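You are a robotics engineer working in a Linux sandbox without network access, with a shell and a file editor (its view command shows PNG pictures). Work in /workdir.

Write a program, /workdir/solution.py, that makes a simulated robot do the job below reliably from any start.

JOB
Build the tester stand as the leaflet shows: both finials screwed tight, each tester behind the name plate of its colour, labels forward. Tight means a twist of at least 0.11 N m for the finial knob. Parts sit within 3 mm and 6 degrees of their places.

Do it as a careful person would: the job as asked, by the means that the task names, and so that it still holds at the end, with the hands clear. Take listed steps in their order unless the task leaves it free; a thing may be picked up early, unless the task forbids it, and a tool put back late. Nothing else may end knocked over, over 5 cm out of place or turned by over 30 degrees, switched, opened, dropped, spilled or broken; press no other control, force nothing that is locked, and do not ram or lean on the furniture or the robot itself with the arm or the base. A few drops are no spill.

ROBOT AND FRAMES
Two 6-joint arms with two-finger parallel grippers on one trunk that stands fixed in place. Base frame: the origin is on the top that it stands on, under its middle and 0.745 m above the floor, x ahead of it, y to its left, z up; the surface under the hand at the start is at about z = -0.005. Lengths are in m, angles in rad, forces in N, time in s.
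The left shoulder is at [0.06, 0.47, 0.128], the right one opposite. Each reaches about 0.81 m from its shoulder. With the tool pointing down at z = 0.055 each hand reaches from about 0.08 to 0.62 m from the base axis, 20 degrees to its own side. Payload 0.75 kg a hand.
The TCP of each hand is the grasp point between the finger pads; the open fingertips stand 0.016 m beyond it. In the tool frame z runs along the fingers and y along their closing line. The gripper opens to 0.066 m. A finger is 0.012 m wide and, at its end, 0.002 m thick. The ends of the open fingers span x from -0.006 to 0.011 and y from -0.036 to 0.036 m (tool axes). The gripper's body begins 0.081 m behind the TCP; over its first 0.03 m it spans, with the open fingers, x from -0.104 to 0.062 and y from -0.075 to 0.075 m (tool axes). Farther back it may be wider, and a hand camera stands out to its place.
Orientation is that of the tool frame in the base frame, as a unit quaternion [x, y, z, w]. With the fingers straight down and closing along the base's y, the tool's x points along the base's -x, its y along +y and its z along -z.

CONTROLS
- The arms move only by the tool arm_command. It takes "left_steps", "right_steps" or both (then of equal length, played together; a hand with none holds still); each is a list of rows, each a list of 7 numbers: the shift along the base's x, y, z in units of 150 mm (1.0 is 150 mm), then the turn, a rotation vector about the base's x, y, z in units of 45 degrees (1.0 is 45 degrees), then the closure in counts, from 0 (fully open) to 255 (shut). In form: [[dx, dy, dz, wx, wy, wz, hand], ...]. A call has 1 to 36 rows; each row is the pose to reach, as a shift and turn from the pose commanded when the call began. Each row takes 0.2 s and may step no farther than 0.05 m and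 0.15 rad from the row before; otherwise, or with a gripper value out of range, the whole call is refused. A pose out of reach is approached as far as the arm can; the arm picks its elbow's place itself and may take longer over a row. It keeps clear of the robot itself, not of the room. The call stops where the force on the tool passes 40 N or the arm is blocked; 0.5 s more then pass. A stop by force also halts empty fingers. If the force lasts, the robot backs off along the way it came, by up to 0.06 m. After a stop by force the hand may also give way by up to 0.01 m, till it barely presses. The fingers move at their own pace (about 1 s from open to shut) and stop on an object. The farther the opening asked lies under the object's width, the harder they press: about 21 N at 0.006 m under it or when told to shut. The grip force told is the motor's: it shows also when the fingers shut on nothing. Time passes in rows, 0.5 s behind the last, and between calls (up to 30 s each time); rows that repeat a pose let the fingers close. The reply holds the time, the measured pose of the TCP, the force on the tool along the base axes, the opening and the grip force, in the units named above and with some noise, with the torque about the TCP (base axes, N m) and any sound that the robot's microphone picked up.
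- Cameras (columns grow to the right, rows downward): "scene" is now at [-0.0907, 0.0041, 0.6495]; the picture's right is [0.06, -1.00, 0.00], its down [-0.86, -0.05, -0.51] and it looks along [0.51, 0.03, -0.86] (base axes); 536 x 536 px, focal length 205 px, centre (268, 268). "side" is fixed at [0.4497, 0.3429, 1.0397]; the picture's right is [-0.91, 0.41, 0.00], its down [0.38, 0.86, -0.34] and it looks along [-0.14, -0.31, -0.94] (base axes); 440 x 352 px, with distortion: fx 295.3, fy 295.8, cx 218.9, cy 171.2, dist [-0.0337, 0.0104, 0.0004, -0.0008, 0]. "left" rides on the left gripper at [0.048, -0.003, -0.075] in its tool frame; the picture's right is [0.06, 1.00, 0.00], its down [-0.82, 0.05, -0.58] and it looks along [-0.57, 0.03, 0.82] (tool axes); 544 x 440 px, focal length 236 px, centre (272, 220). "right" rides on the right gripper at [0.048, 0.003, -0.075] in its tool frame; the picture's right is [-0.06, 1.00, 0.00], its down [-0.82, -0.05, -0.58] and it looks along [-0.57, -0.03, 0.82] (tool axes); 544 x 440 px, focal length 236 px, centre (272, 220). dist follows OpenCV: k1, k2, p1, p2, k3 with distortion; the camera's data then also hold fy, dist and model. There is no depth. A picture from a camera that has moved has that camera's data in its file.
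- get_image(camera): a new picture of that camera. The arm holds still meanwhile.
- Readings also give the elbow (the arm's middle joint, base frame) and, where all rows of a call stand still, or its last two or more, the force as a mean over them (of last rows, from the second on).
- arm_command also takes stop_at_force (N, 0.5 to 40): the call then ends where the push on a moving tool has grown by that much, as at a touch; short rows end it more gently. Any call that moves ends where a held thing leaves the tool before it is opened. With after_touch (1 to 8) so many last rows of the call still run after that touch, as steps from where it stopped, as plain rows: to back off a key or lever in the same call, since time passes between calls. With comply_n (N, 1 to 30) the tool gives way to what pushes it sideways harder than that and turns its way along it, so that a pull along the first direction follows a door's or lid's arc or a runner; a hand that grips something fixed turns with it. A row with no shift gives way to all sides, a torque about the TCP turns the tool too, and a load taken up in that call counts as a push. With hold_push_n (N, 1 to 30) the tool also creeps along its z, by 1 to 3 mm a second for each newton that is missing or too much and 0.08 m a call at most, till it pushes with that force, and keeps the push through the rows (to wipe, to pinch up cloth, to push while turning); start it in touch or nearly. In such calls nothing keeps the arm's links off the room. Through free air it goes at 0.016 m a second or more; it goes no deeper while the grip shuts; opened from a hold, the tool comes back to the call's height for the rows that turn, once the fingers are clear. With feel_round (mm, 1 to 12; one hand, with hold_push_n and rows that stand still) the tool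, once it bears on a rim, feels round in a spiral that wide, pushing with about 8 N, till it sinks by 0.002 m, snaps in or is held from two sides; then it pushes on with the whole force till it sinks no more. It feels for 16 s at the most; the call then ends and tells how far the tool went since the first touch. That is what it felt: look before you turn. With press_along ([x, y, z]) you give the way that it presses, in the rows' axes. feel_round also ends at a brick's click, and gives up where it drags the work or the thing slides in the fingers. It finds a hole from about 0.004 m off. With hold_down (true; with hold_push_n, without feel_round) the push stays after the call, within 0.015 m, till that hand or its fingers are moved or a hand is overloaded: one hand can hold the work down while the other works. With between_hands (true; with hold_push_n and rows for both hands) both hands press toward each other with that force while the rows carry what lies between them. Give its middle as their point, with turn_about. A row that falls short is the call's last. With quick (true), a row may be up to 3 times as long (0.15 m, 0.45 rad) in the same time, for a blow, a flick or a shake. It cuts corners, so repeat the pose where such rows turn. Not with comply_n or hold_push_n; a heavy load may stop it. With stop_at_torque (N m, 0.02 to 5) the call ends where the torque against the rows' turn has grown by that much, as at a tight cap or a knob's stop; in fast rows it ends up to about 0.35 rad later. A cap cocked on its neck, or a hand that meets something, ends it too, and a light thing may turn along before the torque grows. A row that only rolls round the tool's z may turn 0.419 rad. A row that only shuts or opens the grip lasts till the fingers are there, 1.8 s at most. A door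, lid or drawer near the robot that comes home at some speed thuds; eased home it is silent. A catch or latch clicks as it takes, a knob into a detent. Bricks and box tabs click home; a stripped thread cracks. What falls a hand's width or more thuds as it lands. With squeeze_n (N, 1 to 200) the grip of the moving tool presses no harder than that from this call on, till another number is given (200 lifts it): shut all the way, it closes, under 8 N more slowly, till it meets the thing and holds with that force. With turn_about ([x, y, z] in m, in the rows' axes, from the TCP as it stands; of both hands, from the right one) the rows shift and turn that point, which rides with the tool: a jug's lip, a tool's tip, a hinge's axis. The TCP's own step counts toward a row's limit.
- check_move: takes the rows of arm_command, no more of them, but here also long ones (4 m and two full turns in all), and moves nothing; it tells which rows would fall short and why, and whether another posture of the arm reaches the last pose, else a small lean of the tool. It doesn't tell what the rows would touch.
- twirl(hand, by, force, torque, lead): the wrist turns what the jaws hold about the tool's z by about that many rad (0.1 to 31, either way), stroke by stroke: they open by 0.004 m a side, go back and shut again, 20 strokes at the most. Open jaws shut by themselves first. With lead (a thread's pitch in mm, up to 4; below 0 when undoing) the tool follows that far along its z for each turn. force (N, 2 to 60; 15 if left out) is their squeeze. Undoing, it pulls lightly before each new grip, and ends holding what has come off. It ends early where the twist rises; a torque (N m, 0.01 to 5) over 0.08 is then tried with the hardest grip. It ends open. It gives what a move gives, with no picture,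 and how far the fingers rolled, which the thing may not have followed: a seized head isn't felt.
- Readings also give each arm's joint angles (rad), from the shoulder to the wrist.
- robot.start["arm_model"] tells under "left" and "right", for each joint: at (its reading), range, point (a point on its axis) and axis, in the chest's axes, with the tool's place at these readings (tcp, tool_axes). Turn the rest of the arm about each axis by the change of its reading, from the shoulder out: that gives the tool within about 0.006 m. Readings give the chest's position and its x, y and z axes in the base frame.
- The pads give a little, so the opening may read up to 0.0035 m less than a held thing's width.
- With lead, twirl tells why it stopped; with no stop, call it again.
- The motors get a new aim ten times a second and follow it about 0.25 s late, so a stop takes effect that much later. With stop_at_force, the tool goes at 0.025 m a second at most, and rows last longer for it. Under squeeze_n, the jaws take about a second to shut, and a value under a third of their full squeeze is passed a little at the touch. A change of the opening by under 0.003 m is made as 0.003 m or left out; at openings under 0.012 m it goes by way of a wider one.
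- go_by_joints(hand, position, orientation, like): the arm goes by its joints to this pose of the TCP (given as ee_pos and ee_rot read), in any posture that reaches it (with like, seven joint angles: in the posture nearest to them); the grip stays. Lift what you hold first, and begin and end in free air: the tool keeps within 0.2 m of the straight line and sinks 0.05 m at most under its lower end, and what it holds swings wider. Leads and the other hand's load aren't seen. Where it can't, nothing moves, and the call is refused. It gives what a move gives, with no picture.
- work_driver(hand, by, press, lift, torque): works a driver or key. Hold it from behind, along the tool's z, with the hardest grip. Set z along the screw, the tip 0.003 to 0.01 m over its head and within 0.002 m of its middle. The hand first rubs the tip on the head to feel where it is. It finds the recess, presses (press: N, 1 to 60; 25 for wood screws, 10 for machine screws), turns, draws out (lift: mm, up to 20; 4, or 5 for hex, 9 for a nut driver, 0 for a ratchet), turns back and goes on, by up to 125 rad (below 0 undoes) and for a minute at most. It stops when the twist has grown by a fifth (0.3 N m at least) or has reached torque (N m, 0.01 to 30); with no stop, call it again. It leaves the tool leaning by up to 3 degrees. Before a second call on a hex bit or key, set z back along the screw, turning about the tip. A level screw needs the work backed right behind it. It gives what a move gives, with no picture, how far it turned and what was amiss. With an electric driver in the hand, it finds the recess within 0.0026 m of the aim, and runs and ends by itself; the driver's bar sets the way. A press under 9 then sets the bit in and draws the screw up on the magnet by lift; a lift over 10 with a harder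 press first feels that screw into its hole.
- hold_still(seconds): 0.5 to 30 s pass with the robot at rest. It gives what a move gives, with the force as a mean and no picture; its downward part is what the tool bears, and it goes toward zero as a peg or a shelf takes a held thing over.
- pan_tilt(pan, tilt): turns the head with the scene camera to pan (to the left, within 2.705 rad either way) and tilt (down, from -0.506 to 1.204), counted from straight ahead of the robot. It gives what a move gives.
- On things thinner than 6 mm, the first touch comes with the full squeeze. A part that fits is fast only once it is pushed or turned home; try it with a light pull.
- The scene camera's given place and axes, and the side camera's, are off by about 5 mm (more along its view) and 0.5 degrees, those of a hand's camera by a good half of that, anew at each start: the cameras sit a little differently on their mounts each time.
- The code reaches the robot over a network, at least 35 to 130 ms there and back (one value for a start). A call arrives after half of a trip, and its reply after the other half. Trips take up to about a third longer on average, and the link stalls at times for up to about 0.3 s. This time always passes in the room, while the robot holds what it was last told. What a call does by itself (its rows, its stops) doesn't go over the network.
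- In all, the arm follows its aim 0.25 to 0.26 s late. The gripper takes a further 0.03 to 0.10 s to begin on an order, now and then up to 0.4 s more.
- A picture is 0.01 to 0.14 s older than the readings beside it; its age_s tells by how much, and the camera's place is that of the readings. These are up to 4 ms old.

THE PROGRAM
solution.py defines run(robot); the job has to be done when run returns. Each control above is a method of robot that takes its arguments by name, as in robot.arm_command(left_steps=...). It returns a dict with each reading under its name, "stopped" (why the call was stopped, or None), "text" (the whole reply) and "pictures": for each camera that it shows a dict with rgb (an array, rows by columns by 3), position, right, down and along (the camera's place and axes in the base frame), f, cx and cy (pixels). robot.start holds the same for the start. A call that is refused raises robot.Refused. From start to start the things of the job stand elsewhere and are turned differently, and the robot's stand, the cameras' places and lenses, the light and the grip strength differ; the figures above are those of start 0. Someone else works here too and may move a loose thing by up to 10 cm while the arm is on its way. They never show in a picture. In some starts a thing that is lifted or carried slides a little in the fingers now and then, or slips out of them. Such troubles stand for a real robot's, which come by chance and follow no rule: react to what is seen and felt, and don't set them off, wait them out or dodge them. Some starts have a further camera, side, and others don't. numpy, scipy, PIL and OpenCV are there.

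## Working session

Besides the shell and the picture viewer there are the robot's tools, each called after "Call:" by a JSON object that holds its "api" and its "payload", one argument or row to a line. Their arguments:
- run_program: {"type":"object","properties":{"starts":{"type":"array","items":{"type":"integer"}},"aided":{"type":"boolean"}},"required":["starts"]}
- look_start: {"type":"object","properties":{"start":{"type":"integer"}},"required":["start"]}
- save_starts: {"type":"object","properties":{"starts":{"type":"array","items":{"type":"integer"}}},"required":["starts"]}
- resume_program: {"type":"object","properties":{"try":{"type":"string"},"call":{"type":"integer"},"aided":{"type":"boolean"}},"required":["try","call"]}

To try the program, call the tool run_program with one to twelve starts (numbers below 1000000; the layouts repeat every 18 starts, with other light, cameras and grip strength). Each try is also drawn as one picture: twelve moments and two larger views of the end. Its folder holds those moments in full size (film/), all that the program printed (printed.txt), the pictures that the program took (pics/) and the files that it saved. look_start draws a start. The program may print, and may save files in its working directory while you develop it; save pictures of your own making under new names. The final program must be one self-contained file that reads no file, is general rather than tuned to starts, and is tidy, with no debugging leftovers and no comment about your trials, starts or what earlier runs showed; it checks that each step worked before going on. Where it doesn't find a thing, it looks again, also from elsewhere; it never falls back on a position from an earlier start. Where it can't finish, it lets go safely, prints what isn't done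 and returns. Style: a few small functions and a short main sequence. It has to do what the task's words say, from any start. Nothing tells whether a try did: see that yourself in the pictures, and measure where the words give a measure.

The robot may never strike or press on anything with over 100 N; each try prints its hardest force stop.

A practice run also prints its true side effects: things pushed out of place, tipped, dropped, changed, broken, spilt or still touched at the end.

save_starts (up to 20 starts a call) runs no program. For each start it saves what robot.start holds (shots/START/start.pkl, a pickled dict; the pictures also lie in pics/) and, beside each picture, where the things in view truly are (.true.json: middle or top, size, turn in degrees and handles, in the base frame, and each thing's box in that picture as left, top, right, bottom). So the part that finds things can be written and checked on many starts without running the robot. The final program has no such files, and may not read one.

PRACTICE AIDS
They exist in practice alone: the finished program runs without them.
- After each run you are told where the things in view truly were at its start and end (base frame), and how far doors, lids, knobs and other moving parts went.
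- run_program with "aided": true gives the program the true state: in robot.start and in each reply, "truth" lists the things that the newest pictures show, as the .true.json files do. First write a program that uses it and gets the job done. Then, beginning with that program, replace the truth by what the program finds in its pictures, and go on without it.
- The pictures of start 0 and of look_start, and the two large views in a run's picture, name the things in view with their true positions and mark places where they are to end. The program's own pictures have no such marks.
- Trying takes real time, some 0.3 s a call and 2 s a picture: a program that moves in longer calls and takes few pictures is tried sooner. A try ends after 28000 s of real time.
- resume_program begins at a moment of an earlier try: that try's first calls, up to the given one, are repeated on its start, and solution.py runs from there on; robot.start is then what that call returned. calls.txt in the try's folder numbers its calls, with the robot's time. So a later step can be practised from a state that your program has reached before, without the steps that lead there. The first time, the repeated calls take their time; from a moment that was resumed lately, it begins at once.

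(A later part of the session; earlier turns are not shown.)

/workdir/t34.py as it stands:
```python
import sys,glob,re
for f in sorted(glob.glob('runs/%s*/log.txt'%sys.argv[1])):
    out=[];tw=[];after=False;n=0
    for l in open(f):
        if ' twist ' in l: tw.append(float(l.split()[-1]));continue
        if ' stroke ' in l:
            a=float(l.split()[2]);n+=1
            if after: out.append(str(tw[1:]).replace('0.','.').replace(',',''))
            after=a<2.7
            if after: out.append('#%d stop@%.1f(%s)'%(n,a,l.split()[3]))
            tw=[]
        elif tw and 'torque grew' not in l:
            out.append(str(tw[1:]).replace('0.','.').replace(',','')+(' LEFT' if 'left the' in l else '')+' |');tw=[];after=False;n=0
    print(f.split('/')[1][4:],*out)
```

Call:
{"api": "run_program", "payload": {
  "starts": [62,63,64,65,66,67,68,69]
}}

```text
start 62: the program ran to its end; ended at 1594 s after 764 calls; force stops 0; side effects: none; picture: runs/028_start62/film.png
truly, at the start (base frame, m): display plinth middle [0.34, 0.008, 0.01], turned -87.0 degrees; riser middle [0.386, 0.298, 0.026], turned -93.0 degrees; display post middle [0.459, -0.186, 0.097], turned -87.0 degrees; display post middle [0.467, -0.336, 0.097], turned -87.0 degrees; header card middle [0.458, 0.294, 0.034], turned -93.0 degrees; name plate middle [0.308, 0.23, 0.012], turned -93.0 degrees; tester middle [0.325, -0.308, 0.052], turned -52.0 degrees; name plate middle [0.244, 0.266, 0.012], turned -93.0 degrees; tester middle [0.384, -0.19, 0.052], turned -62.0 degrees; name plate middle [0.316, 0.374, 0.012], turned -93.0 degrees; tester middle [0.383, -0.353, 0.052], turned -37.0 degrees; name plate middle [0.249, 0.346, 0.012], turned -93.0 degrees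; tester middle [0.388, -0.265, 0.052], turned -117.0 degrees; name plate middle [0.312, 0.302, 0.012], turned -93.0 degrees; tester middle [0.321, -0.228, 0.052], turned -102.0 degrees; blotter cup middle [0.571, -0.23, 0.009], turned -88.0 degrees
truly, at the end (base frame, m): display plinth middle [0.29, -0.132, 0.031], turned 32.0 degrees; riser middle [0.272, -0.105, 0.051], turned 32.0 degrees; display post middle [0.336, 0.02, 0.031], turned -146.0 degrees; display post middle [0.147, -0.112, 0.098], turned -148.0 degrees; header card middle [0.458, 0.294, 0.034], turned -93.0 degrees; name plate middle [0.308, 0.23, 0.012], turned -93.0 degrees; tester middle [0.386, -0.319, 0.023], turned 115.0 degrees; name plate middle [0.244, 0.266, 0.012], turned -93.0 degrees; tester middle [0.414, -0.111, 0.009], turned 104.0 degrees; name plate middle [0.316, 0.374, 0.012], turned -93.0 degrees; tester middle [0.384, -0.354, 0.052], turned -37.0 degrees; name plate middle [0.249, 0.346, 0.012], turned -93.0 degrees; tester middle [0.426, -0.242, 0.023], turned -56.0 degrees; name plate middle [0.312, 0.302, 0.012], turned -93.0 degrees; tester middle [0.369, -0.183, 0.023], turned 109.0 degrees; blotter cup middle [0.571, -0.23, 0.009], turned -88.0 degrees
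Trouble: the right arm did not get there (stopped in row 10 (right hand): the held thing left the tool; the commanded pose is now the measured one).
Trouble: the plinth is not to be seen.
DEV SKIPS right post
DEV SKIPS finial of the left post
DEV SKIPS purple plate
Giving up. Not done: blue plate, green plate, pink plate, amber plate, blue tester, blotter cup, purple tester, amber tester, pink tester, green tester

start 63: the program ran to its end; ended at 2295 s after 1183 calls; force stops 0; side effects: none; picture: runs/028_start63/film.png
truly, at the start (base frame, m): display plinth middle [0.279, -0.041, 0.012], turned -79.0 degrees; riser middle [0.321, 0.256, 0.028], turned -88.0 degrees; display post middle [0.461, -0.232, 0.099], turned -87.0 degrees; display post middle [0.469, -0.382, 0.099], turned -87.0 degrees; header card middle [0.393, 0.258, 0.036], turned -88.0 degrees; name plate middle [0.248, 0.181, 0.014], turned -88.0 degrees; tester middle [0.344, -0.374, 0.054], turned -85.0 degrees; name plate middle [0.182, 0.212, 0.014], turned -88.0 degrees; tester middle [0.372, -0.241, 0.054], turned 66.0 degrees; name plate middle [0.244, 0.325, 0.014], turned -88.0 degrees; tester middle [0.394, -0.386, 0.054], turned -77.0 degrees; name plate middle [0.18, 0.292, 0.014], turned -88.0 degrees; tester middle [0.39, -0.311, 0.054], turned -117.0 degrees; name plate middle [0.246, 0.253, 0.014], turned -88.0 degrees; tester middle [0.323, -0.275, 0.054], turned -102.0 degrees; blotter cup middle [0.435, -0.488, 0.011], turned 8.0 degrees
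truly, at the end (base frame, m): display plinth middle [0.211, -0.013, 0.012], turned -85.0 degrees; riser middle [0.236, -0.011, 0.039], turned -85.0 degrees; display post middle [0.271, 0.104, 0.101], turned -85.0 degrees; display post middle [0.29, -0.119, 0.101], turned -86.0 degrees; header card middle [0.281, -0.007, 0.153], turned -85.0 degrees; name plate middle [0.133, 0.056, 0.032], turned -85.0 degrees; tester middle [0.168, 0.059, 0.056], turned -83.0 degrees; name plate middle [0.139, -0.02, 0.032], turned -85.0 degrees; tester middle [0.175, -0.016, 0.056], turned -84.0 degrees; name plate middle [0.146, -0.094, 0.032], turned -85.0 degrees; tester middle [0.181, -0.091, 0.056], turned -86.0 degrees; name plate middle [0.211, 0.052, 0.061], turned -85.0 degrees; tester middle [0.239, 0.053, 0.085], turned -85.0 degrees; name plate middle [0.221, -0.075, 0.061], turned -85.0 degrees; tester middle [0.25, -0.073, 0.085], turned -85.0 degrees; blotter cup middle [0.244, -0.009, 0.088], turned -148.0 degrees
The stand is built.

start 64: the program ran to its end; ended at 2298 s after 1170 calls; force stops 0; side effects: none; picture: runs/028_start64/film.png
truly, at the start (base frame, m): display plinth middle [0.292, -0.027, 0.015], turned -166.0 degrees; riser middle [0.348, 0.278, 0.031], turned -78.0 degrees; display post middle [0.443, -0.224, 0.102], turned -86.0 degrees; display post middle [0.455, -0.374, 0.102], turned -86.0 degrees; header card middle [0.418, 0.293, 0.039], turned -78.0 degrees; name plate middle [0.29, 0.192, 0.017], turned -78.0 degrees; tester middle [0.312, -0.35, 0.057], turned -51.0 degrees; name plate middle [0.219, 0.209, 0.017], turned -78.0 degrees; tester middle [0.368, -0.23, 0.057], turned -61.0 degrees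; name plate middle [0.259, 0.332, 0.017], turned -78.0 degrees; tester middle [0.38, -0.379, 0.057], turned -76.0 degrees; name plate middle [0.202, 0.287, 0.017], turned -78.0 degrees; tester middle [0.374, -0.305, 0.057], turned -116.0 degrees; name plate middle [0.274, 0.262, 0.017], turned -78.0 degrees; tester middle [0.306, -0.27, 0.057], turned -101.0 degrees; blotter cup middle [0.449, -0.299, 0.06], turned -86.0 degrees
truly, at the end (base frame, m): display plinth middle [0.215, -0.013, 0.015], turned -81.0 degrees; riser middle [0.24, -0.009, 0.042], turned -81.0 degrees; display post middle [0.267, 0.108, 0.104], turned -82.0 degrees; display post middle [0.302, -0.113, 0.104], turned -82.0 degrees; header card middle [0.284, -0.002, 0.156], turned -81.0 degrees; name plate middle [0.132, 0.048, 0.035], turned -81.0 degrees; tester middle [0.166, 0.055, 0.059], turned -78.0 degrees; name plate middle [0.144, -0.025, 0.035], turned -81.0 degrees; tester middle [0.179, -0.019, 0.059], turned -79.0 degrees; name plate middle [0.157, -0.098, 0.035], turned -81.0 degrees; tester middle [0.191, -0.093, 0.059], turned -80.0 degrees; name plate middle [0.21, 0.051, 0.064], turned -81.0 degrees; tester middle [0.237, 0.055, 0.088], turned -75.0 degrees; name plate middle [0.231, -0.075, 0.064], turned -80.0 degrees; tester middle [0.258, -0.07, 0.088], turned -79.0 degrees; blotter cup middle [0.248, -0.007, 0.091], turned -76.0 degrees
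The stand is built.

start 65: the program ran to its end; ended at 2186 s after 1108 calls; force stops 0; side effects: none; picture: runs/028_start65/film.png
truly, at the start (base frame, m): display plinth middle [0.31, 0.028, 0.013], turned -90.0 degrees; riser middle [0.356, 0.368, 0.029], turned -97.0 degrees; display post middle [0.437, -0.167, 0.099], turned -83.0 degrees; display post middle [0.456, -0.316, 0.099], turned -83.0 degrees; header card middle [0.439, 0.334, 0.037], turned -81.0 degrees; name plate middle [0.305, 0.24, 0.015], turned -81.0 degrees; tester middle [0.323, -0.314, 0.055], turned -47.0 degrees; name plate middle [0.236, 0.262, 0.015], turned -81.0 degrees; tester middle [0.362, -0.177, 0.055], turned -58.0 degrees; name plate middle [0.283, 0.383, 0.015], turned -81.0 degrees; tester middle [0.382, -0.326, 0.055], turned -73.0 degrees; name plate middle [0.224, 0.341, 0.015], turned -81.0 degrees; tester middle [0.372, -0.251, 0.055], turned -113.0 degrees; name plate middle [0.294, 0.312, 0.015], turned -81.0 degrees; tester middle [0.302, -0.22, 0.055], turned -98.0 degrees; blotter cup middle [0.29, -0.449, 0.012], turned -169.0 degrees
truly, at the end (base frame, m): display plinth middle [0.186, 0.015, 0.013], turned -90.0 degrees; riser middle [0.211, 0.015, 0.04], turned -90.0 degrees; display post middle [0.256, -0.097, 0.101], turned 89.0 degrees; display post middle [0.257, 0.127, 0.101], turned 89.0 degrees; header card middle [0.256, 0.015, 0.154], turned -90.0 degrees; name plate middle [0.115, 0.09, 0.033], turned -90.0 degrees; tester middle [0.15, 0.09, 0.057], turned -89.0 degrees; name plate middle [0.115, 0.014, 0.033], turned -90.0 degrees; tester middle [0.15, 0.016, 0.057], turned -88.0 degrees; name plate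 middle [0.114, -0.06, 0.033], turned -91.0 degrees; tester middle [0.149, -0.059, 0.057], turned -90.0 degrees; name plate middle [0.193, 0.079, 0.062], turned -91.0 degrees; tester middle [0.22, 0.08, 0.086], turned -90.0 degrees; name plate middle [0.192, -0.048, 0.062], turned -90.0 degrees; tester middle [0.218, -0.048, 0.086], turned -89.0 degrees; blotter cup middle [0.22, 0.016, 0.089], turned -116.0 degrees
The stand is built.

start 66: the program ran to its end; ended at 2535 s after 1288 calls; force stops 0; side effects: none; picture: runs/028_start66/film.png
truly, at the start (base frame, m): display plinth middle [0.284, -0.019, 0.008], turned 20.0 degrees; riser middle [0.321, 0.294, 0.024], turned -78.0 degrees; display post middle [0.436, -0.226, 0.094], turned -86.0 degrees; display post middle [0.447, -0.376, 0.094], turned -86.0 degrees; header card middle [0.392, 0.309, 0.032], turned -78.0 degrees; name plate middle [0.264, 0.208, 0.01], turned -78.0 degrees; tester middle [0.305, -0.352, 0.05], turned -51.0 degrees; name plate middle [0.193, 0.225, 0.01], turned -78.0 degrees; tester middle [0.378, -0.214, 0.05], turned 156.0 degrees; name plate middle [0.233, 0.348, 0.01], turned -78.0 degrees; tester middle [0.372, -0.382, 0.05], turned -76.0 degrees; name plate middle [0.176, 0.303, 0.01], turned -78.0 degrees; tester middle [0.367, -0.307, 0.05], turned -116.0 degrees; name plate middle [0.248, 0.278, 0.01], turned -78.0 degrees; tester middle [0.299, -0.272, 0.05], turned -101.0 degrees; blotter cup middle [0.325, -0.487, 0.006], turned -176.0 degrees
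truly, at the end (base frame, m): display plinth middle [0.254, -0.003, 0.008], turned 49.0 degrees; riser middle [0.235, 0.014, 0.035], turned 49.0 degrees; display post middle [0.275, 0.127, 0.096], turned -132.0 degrees; display post middle [0.127, -0.042, 0.096], turned 49.0 degrees; header card middle [0.201, 0.043, 0.149], turned 49.0 degrees; name plate middle [0.259, -0.107, 0.028], turned 49.0 degrees; tester middle [0.233, -0.084, 0.052], turned 48.0 degrees; name plate middle [0.308, -0.05, 0.028], turned 49.0 degrees; tester middle [0.282, -0.027, 0.052], turned 50.0 degrees; name plate middle [0.357, 0.005, 0.028], turned 49.0 degrees; tester middle [0.331, 0.028, 0.052], turned 48.0 degrees; name plate middle [0.208, -0.047, 0.057], turned 49.0 degrees; tester middle [0.188, -0.03, 0.081], turned 49.0 degrees; name plate middle [0.292, 0.049, 0.057], turned 49.0 degrees; tester middle [0.271, 0.068, 0.081], turned 48.0 degrees; blotter cup middle [0.23, 0.019, 0.084], turned 75.0 degrees
Trouble: the right arm did not get there (stopped in row 9 (right hand): the held thing left the tool; the commanded pose is now the measured one).
Trouble: the finial of the right post is not where it should be.
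Trouble: the amber plate sits too far askew in the fingers.
The stand is built.

start 67: the program ran to its end; ended at 2064 s after 1052 calls; force stops 0; side effects: none; picture: runs/028_start67/film.png
truly, at the start (base frame, m): display plinth middle [0.277, -0.029, 0.007], turned -90.0 degrees; riser middle [0.326, 0.345, 0.023], turned -73.0 degrees; display post middle [0.415, -0.232, 0.093], turned -91.0 degrees; display post middle [0.412, -0.382, 0.093], turned -91.0 degrees; header card middle [0.39, 0.321, 0.031], turned -73.0 degrees; name plate middle [0.27, 0.21, 0.009], turned -73.0 degrees; tester middle [0.273, -0.344, 0.049], turned -56.0 degrees; name plate middle [0.199, 0.222, 0.009], turned -73.0 degrees; tester middle [0.34, -0.231, 0.049], turned -66.0 degrees; name plate middle [0.229, 0.348, 0.009], turned -73.0 degrees; tester middle [0.337, -0.381, 0.049], turned -81.0 degrees; name plate middle [0.176, 0.299, 0.009], turned -73.0 degrees; tester middle [0.358, -0.313, 0.049], turned 169.0 degrees; name plate middle [0.249, 0.279, 0.009], turned -73.0 degrees; tester middle [0.256, -0.264, 0.049], turned 92.0 degrees; blotter cup middle [0.504, -0.424, 0.005], turned 89.0 degrees
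truly, at the end (base frame, m): display plinth middle [0.203, -0.004, 0.007], turned -90.0 degrees; riser middle [0.228, -0.004, 0.034], turned -91.0 degrees; display post middle [0.274, 0.107, 0.095], turned 89.0 degrees; display post middle [0.272, -0.117, 0.095], turned -91.0 degrees; header card middle [0.273, -0.005, 0.148], turned -90.0 degrees; name plate middle [0.132, 0.071, 0.027], turned -90.0 degrees; tester middle [0.167, 0.071, 0.051], turned -89.0 degrees; name plate middle [0.131, -0.004, 0.027], turned -90.0 degrees; tester middle [0.166, -0.004, 0.051], turned -89.0 degrees; name plate middle [0.13, -0.079, 0.027], turned -91.0 degrees; tester middle [0.166, -0.079, 0.051], turned -90.0 degrees; name plate middle [0.21, 0.06, 0.056], turned -91.0 degrees; tester middle [0.237, 0.06, 0.08], turned -90.0 degrees; name plate middle [0.209, -0.068, 0.056], turned -91.0 degrees; tester middle [0.236, -0.067, 0.08], turned -90.0 degrees; blotter cup middle [0.236, -0.003, 0.083], turned 109.0 degrees
The stand is built.

start 68: the program ran to its end; ended at 2540 s after 1170 calls; force stops 0; side effects: none; picture: runs/028_start68/film.png
truly, at the start (base frame, m): display plinth middle [0.373, -0.003, 0.011], turned 6.0 degrees; riser middle [0.373, 0.297, 0.027], turned 91.0 degrees; display post middle [0.453, -0.192, 0.097], turned -88.0 degrees; display post middle [0.457, -0.342, 0.097], turned -88.0 degrees; header card middle [0.463, 0.27, 0.035], turned -88.0 degrees; name plate middle [0.318, 0.193, 0.013], turned -88.0 degrees; tester middle [0.316, -0.311, 0.053], turned -53.0 degrees; name plate middle [0.252, 0.223, 0.013], turned -88.0 degrees; tester middle [0.378, -0.195, 0.053], turned -63.0 degrees; name plate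 middle [0.314, 0.337, 0.013], turned -88.0 degrees; tester middle [0.382, -0.344, 0.053], turned -78.0 degrees; name plate middle [0.25, 0.303, 0.013], turned -88.0 degrees; tester middle [0.369, -0.262, 0.053], turned 55.0 degrees; name plate middle [0.316, 0.265, 0.013], turned -88.0 degrees; tester middle [0.314, -0.231, 0.053], turned -103.0 degrees; blotter cup middle [0.546, -0.254, 0.01], turned -84.0 degrees
truly, at the end (base frame, m): display plinth middle [0.214, 0.039, 0.011], turned 7.0 degrees; riser middle [0.212, 0.064, 0.038], turned 7.0 degrees; display post middle [0.317, 0.122, 0.099], turned 6.0 degrees; display post middle [0.095, 0.095, 0.099], turned 7.0 degrees; header card middle [0.206, 0.108, 0.152], turned 7.0 degrees; name plate middle [0.149, -0.042, 0.031], turned 6.0 degrees; tester middle [0.144, -0.006, 0.055], turned 6.0 degrees; name plate middle [0.224, -0.033, 0.031], turned 7.0 degrees; tester middle [0.219, 0.003, 0.055], turned 8.0 degrees; name plate middle [0.298, -0.024, 0.031], turned 7.0 degrees; tester middle [0.293, 0.012, 0.055], turned 9.0 degrees; name plate middle [0.15, 0.037, 0.06], turned 8.0 degrees; tester middle [0.147, 0.065, 0.084], turned 7.0 degrees; name plate middle [0.278, 0.052, 0.06], turned 7.0 degrees; tester middle [0.275, 0.08, 0.084], turned 7.0 degrees; blotter cup middle [0.211, 0.073, 0.087], turned -21.0 degrees
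Trouble: the left arm did not get there (stopped in row 5 (left hand): the held thing left the tool; the commanded pose is now the measured one).
Trouble: the right arm did not get there (stopped in row 5 (right hand): the held thing left the tool; the commanded pose is now the measured one).
The stand is built.

start 69: the program ran to its end; ended at 2492 s after 1228 calls; force stops 0; side effects: none; picture: runs/028_start69/film.png
truly, at the start (base frame, m): display plinth middle [0.298, 0.049, 0.012], turned 166.0 degrees; riser middle [0.375, 0.316, 0.028], turned -96.0 degrees; display post middle [0.417, -0.175, 0.098], turned -91.0 degrees; display post middle [0.416, -0.325, 0.098], turned -91.0 degrees; header card middle [0.447, 0.309, 0.036], turned -96.0 degrees; name plate middle [0.293, 0.253, 0.014], turned -96.0 degrees; tester middle [0.276, -0.288, 0.054], turned -56.0 degrees; name plate middle [0.232, 0.292, 0.014], turned -96.0 degrees; tester middle [0.342, -0.174, 0.054], turned -66.0 degrees; name plate middle [0.308, 0.396, 0.014], turned -96.0 degrees; tester middle [0.341, -0.324, 0.054], turned -81.0 degrees; name plate middle [0.24, 0.371, 0.014], turned -96.0 degrees; tester middle [0.341, -0.249, 0.054], turned -121.0 degrees; name plate middle [0.301, 0.324, 0.014], turned -96.0 degrees; tester middle [0.277, -0.208, 0.054], turned -106.0 degrees; blotter cup middle [0.446, -0.082, 0.011], turned -47.0 degrees
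truly, at the end (base frame, m): display plinth middle [0.224, 0.041, 0.012], turned 121.0 degrees; riser middle [0.202, 0.027, 0.039], turned 121.0 degrees; display post middle [0.106, 0.1, 0.1], turned -60.0 degrees; display post middle [0.222, -0.091, 0.1], turned 120.0 degrees; header card middle [0.164, 0.004, 0.153], turned 121.0 degrees; name plate middle [0.324, 0.015, 0.032], turned 121.0 degrees; tester middle [0.294, -0.003, 0.056], turned 120.0 degrees; name plate middle [0.285, 0.078, 0.032], turned 122.0 degrees; tester middle [0.255, 0.06, 0.056], turned 118.0 degrees; tester middle [0.216, 0.123, 0.056], turned 123.0 degrees; name plate middle [0.251, -0.017, 0.061], turned 121.0 degrees; tester middle [0.228, -0.031, 0.085], turned 121.0 degrees; name plate middle [0.186, 0.091, 0.061], turned 121.0 degrees; tester middle [0.163, 0.077, 0.085], turned 122.0 degrees; blotter cup middle [0.195, 0.023, 0.088], turned -148.0 degrees; finial knob middle [0.106, 0.1, 0.202], turned 172.0 degrees
The stand is built.
```

```bash
cd /workdir && ls runs | tail -20 && wc -l src/*.py && python3 t34.py 028 | tail -30
```

```text
024_start45
024_start48
025_start48
026_start48
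027_start54
027_start55
027_start56
027_start57
027_start58
027_start59
027_start60
027_start61
028_start62
028_start63
028_start64
028_start65
028_start66
028_start67
028_start68
028_start69
  162 src/a_geometry.py
   50 src/b_parts.py
  176 src/c_vision.py
   61 src/d_kinematics.py
  210 src/e_arm.py
  103 src/f_cell.py
  213 src/g_finding.py
  148 src/h_survey.py
  187 src/i_planning.py
  361 src/j_handling.py
   33 src/z_main.py
 1704 total
start62
start63 #6 stop@1.4(-0.1) [.42] | #6 stop@1.6(-0.14) [.15 .15 .23 .36] |
start64 #6 stop@1.4(-0.15) [.42] | #6 stop@1.4(-0.07) [.38] |
start65 #6 stop@1.5(-0.24) [.16 .13 .26] | #6 stop@1.5(-0.08) [.28] |
start66 #6 stop@1.5(-0.07) [.08 .16 .26] | #6 stop@1.4(-0.13) [.33] |
start67 #6 stop@1.5(-0.15) [.19 .27] | #6 stop@1.4(-0.17) [.4] |
start68 #6 stop@1.3(-0.08) [.42] | #6 stop@1.5(-0.16) [.36] |
start69 #6 stop@1.4(-0.11) [.5] | #6 stop@1.6(-0.22) [.25 .16 .25 .38] |
```

```bash
cd /workdir && ls runs/028_start62 && cat lg.sh && cat runs/028_start62/printed.txt | tail -20
```

```text
calls.txt
film
film.png
log.pkl
log.txt
pics
printed.txt
solution.py
#!/bin/bash
# lg.sh run start from to [extra-exclude-regex]
grep -v -E "sight_plinth|colour|survey|${5:-zzzz}" /workdir/runs/$(printf %03d $1)_start$2/log.txt | awk -F'[][]' -v a=$3 -v b=$4 '$2>=a && $2<=b' | sed -E 's/ +/ /g; s/\[ /[/g; s/ \]/]/g; s/-?0\. /0 /g; s/np.float64|array//g; s/ moved / /; s/\(the readings.*measured one//' | cut -c1-${W:-190}
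Trouble: the right arm did not get there (stopped in row 10 (right hand): the held thing left the tool; the commanded pose is now the measured one).
Trouble: the plinth is not to be seen.
DEV SKIPS right post
DEV SKIPS finial of the left post
DEV SKIPS purple plate
Giving up. Not done: blue plate, green plate, pink plate, amber plate, blue tester, blotter cup, purple tester, amber tester, pink tester, green tester
```

View /workdir/runs/028_start62/film.png

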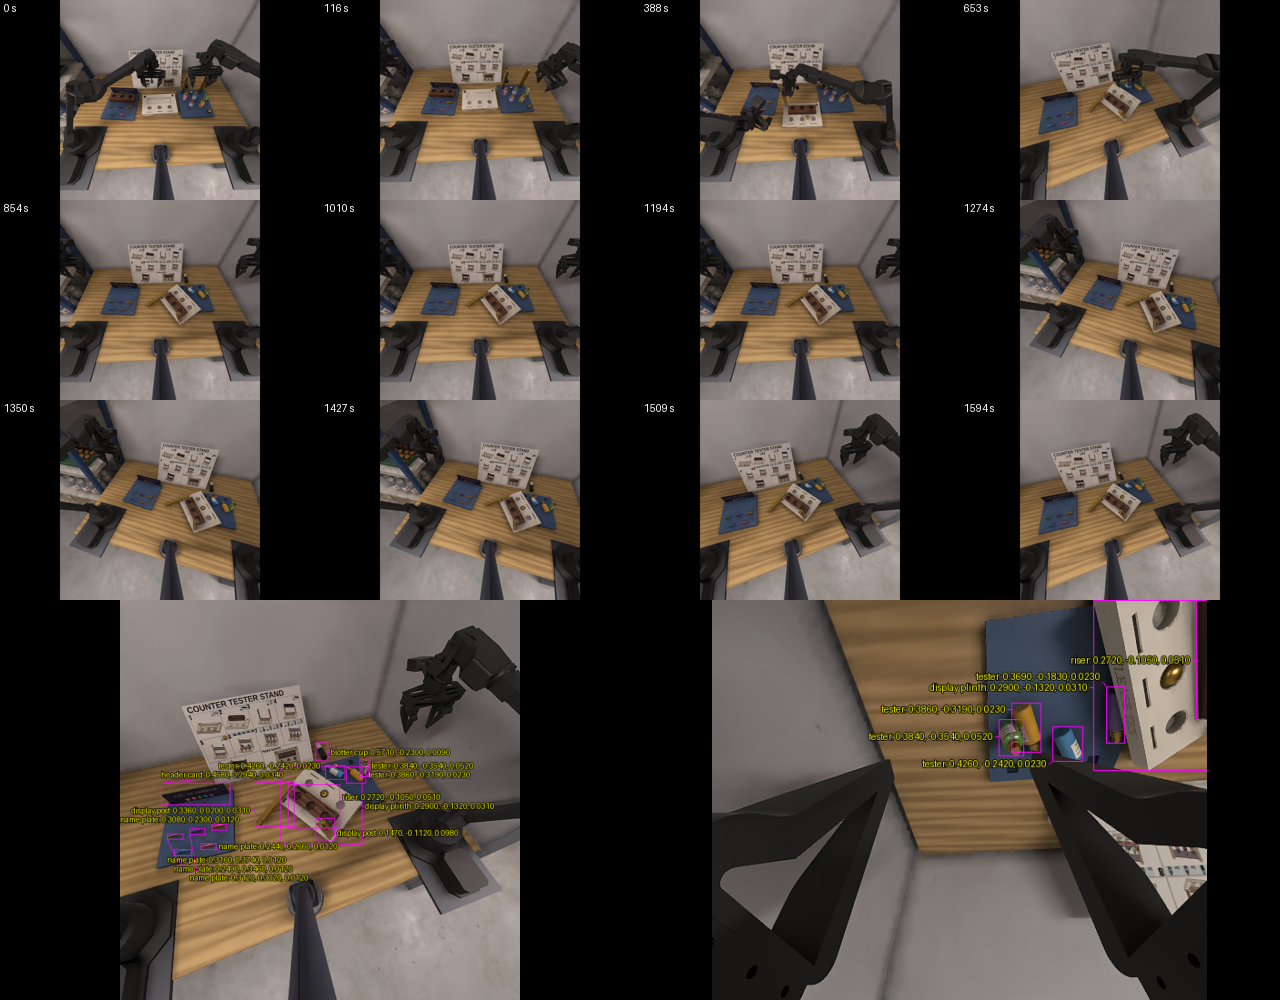

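```bash
cd /workdir && W=170 ./lg.sh 28 62 0 260 "fit |sink|label|colour" | head -90
```

```text
[52] calibration [0.7 0.4 0.3 0.3 0.2 0.3 0.1 0.1 0.1 0.1 0.3 0.4 0.3 0.5 0.3 0.4 0.4 0.6 0.5 0.4]
[57] INSPECTED blotter cup True
[57] SURVEY missing [] finials [(([272., -359., 6.]), (1.0)), (([452., -259., 5.]), (1.0))]
[57] plinth slide [-120 -12. 0 0 0 0.] 8 304
[57] plan plinth 2 4 0.05
[57] move left ((0, -12.5, 28), -10, 18, 180) 0.03 0.05 [219.18 -5.79 -8.29] 1.0
[65] at grip [-0.63 -0.46 0.56 0.26 -0.19 -0.56]
[66] gripped plinth 20.2 [-0.81 -0.28 0.4 0.42 -0.38 -0.87]
[68] slid [19.05 5.67 0 0 0 0.33] 0.1 18.7 [11.3, -7.3, -4.0]
[70] slid [8.59 5.94 0 0 0 1.89] -0.1 18.9 [9.0, -2.7, -2.8]
[72] slid [3.79 1.09 0 0 0 0.87] -0.2 18.9 [5.1, -0.8, -8.0]
[74] slid [7.61 -0.59 0 0 0 0.01] -0.1 18.7 [7.3, -5.1, -4.3]
[76] slid [-11.54 -5.86 0 0 0 -2.04] -0.3 18.7 [-0.2, 2.1, -9.3]
[81] plan finial of the left post 8 11 0.5
[81] move right ((0, 0, 13), 0, 24, 0) 0.04 0.36 [178.3 -49.63 23.39] 1.0
[90] at grip [0.08 -0.27 -0.21 0.08 -0.57 0.13]
[91] gripped finial of the left post 23.6 [-0.54 0.92 -0.24 0.33 -0.47 0.7]
[94] sight finial of the left post aside 1.4 above 19.5 [-0.88 -1.05 19.35 -0.85 -0.08 0.14]
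[97] hover [-0.46 0.06 4.15 -0.67 -0.2 -0.1]
[101] sight finial of the left post aside 0.7 above 0.6 [-0.37 0.63 0.54 -0.42 -0.27 -0.15]
[105] plan riser 22 35 0.07
[105] move left ((0, 0, 37), 0, 56, 0) 0.04 0.07 [232.36 -10.92 18.06] 1.0
[114] at grip [-0.32 0.07 0.2 -0.23 0.25 0.41]
[115] gripped riser 55.4 [-0.15 -0.25 -0.11 -0.41 0.1 0.4]
[121] sight riser aside 1.5 above 32.6 [-1.25 0.83 31.99 0.14 0.75 -0.44]
[129] hover [0.1 0.67 8.38 0.41 0.12 0.05]
[136] sight riser aside 0.9 above 0.7 [0.52 -0.71 0.31 0.18 -0.19 0.05]
[141] plan left post 34 59 0.08
[141] move right ((0, 0, 150), 30, 22, 0) 0.03 0.08 [276.47 100.75 -2.46] 1.0
[151] at grip [0.6 0.28 0.25 0.73 0.1 0.3]
[152] gripped left post 21.4 [0.89 0.37 -1.36 0.83 0.05 0.41]
[159] sight left post aside 3.9 above 50.5 [1.64 -3.54 50.28 -0.37 -0.64 0.25]
[166] hover [-0.06 -0.03 29.35 0.14 -0.37 0.]
[178] sight left post aside 1.4 above 1.3 [-0.86 1.15 1.16 -0.58 0.49 0.28]
[183] plan right post 37 51 0.05
[183] move right ((0, 0, 150), 15, 22, 0) 0.03 0.05 [280.26 -123.22 -2.46] 1.0
[191] at grip [-0.4 0.29 0.84 0.51 -0.18 -0.]
[192] gripped right post 21.4 [-0.41 0.29 0.54 0.51 -0.18 -0.]
[199] sight right post aside 4.1 above 56.1 [-2.59 3.16 55.85 -0.87 0.66 0.09]
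[207] hover [0.09 0.62 29.74 0.44 0.02 0.11]
[215] sight right post aside 1.1 above 9.1 [-0.07 -1.06 9.03 0.48 -0.09 0.51]
[218] TROUBLE the plinth is not where it was ['carry_out', 'transfer', 'insert', 'sight', 'look']
[222] REPLY arm_command stopped in row 10 (right hand): the held thing left the tool; the commanded pose is now the measured one []
[222] TROUBLE the right arm did not get there (stopped in row 10 (right hand): the held thing left the tool; the commanded pose is now the measured one) ['transfer', 'ins
```

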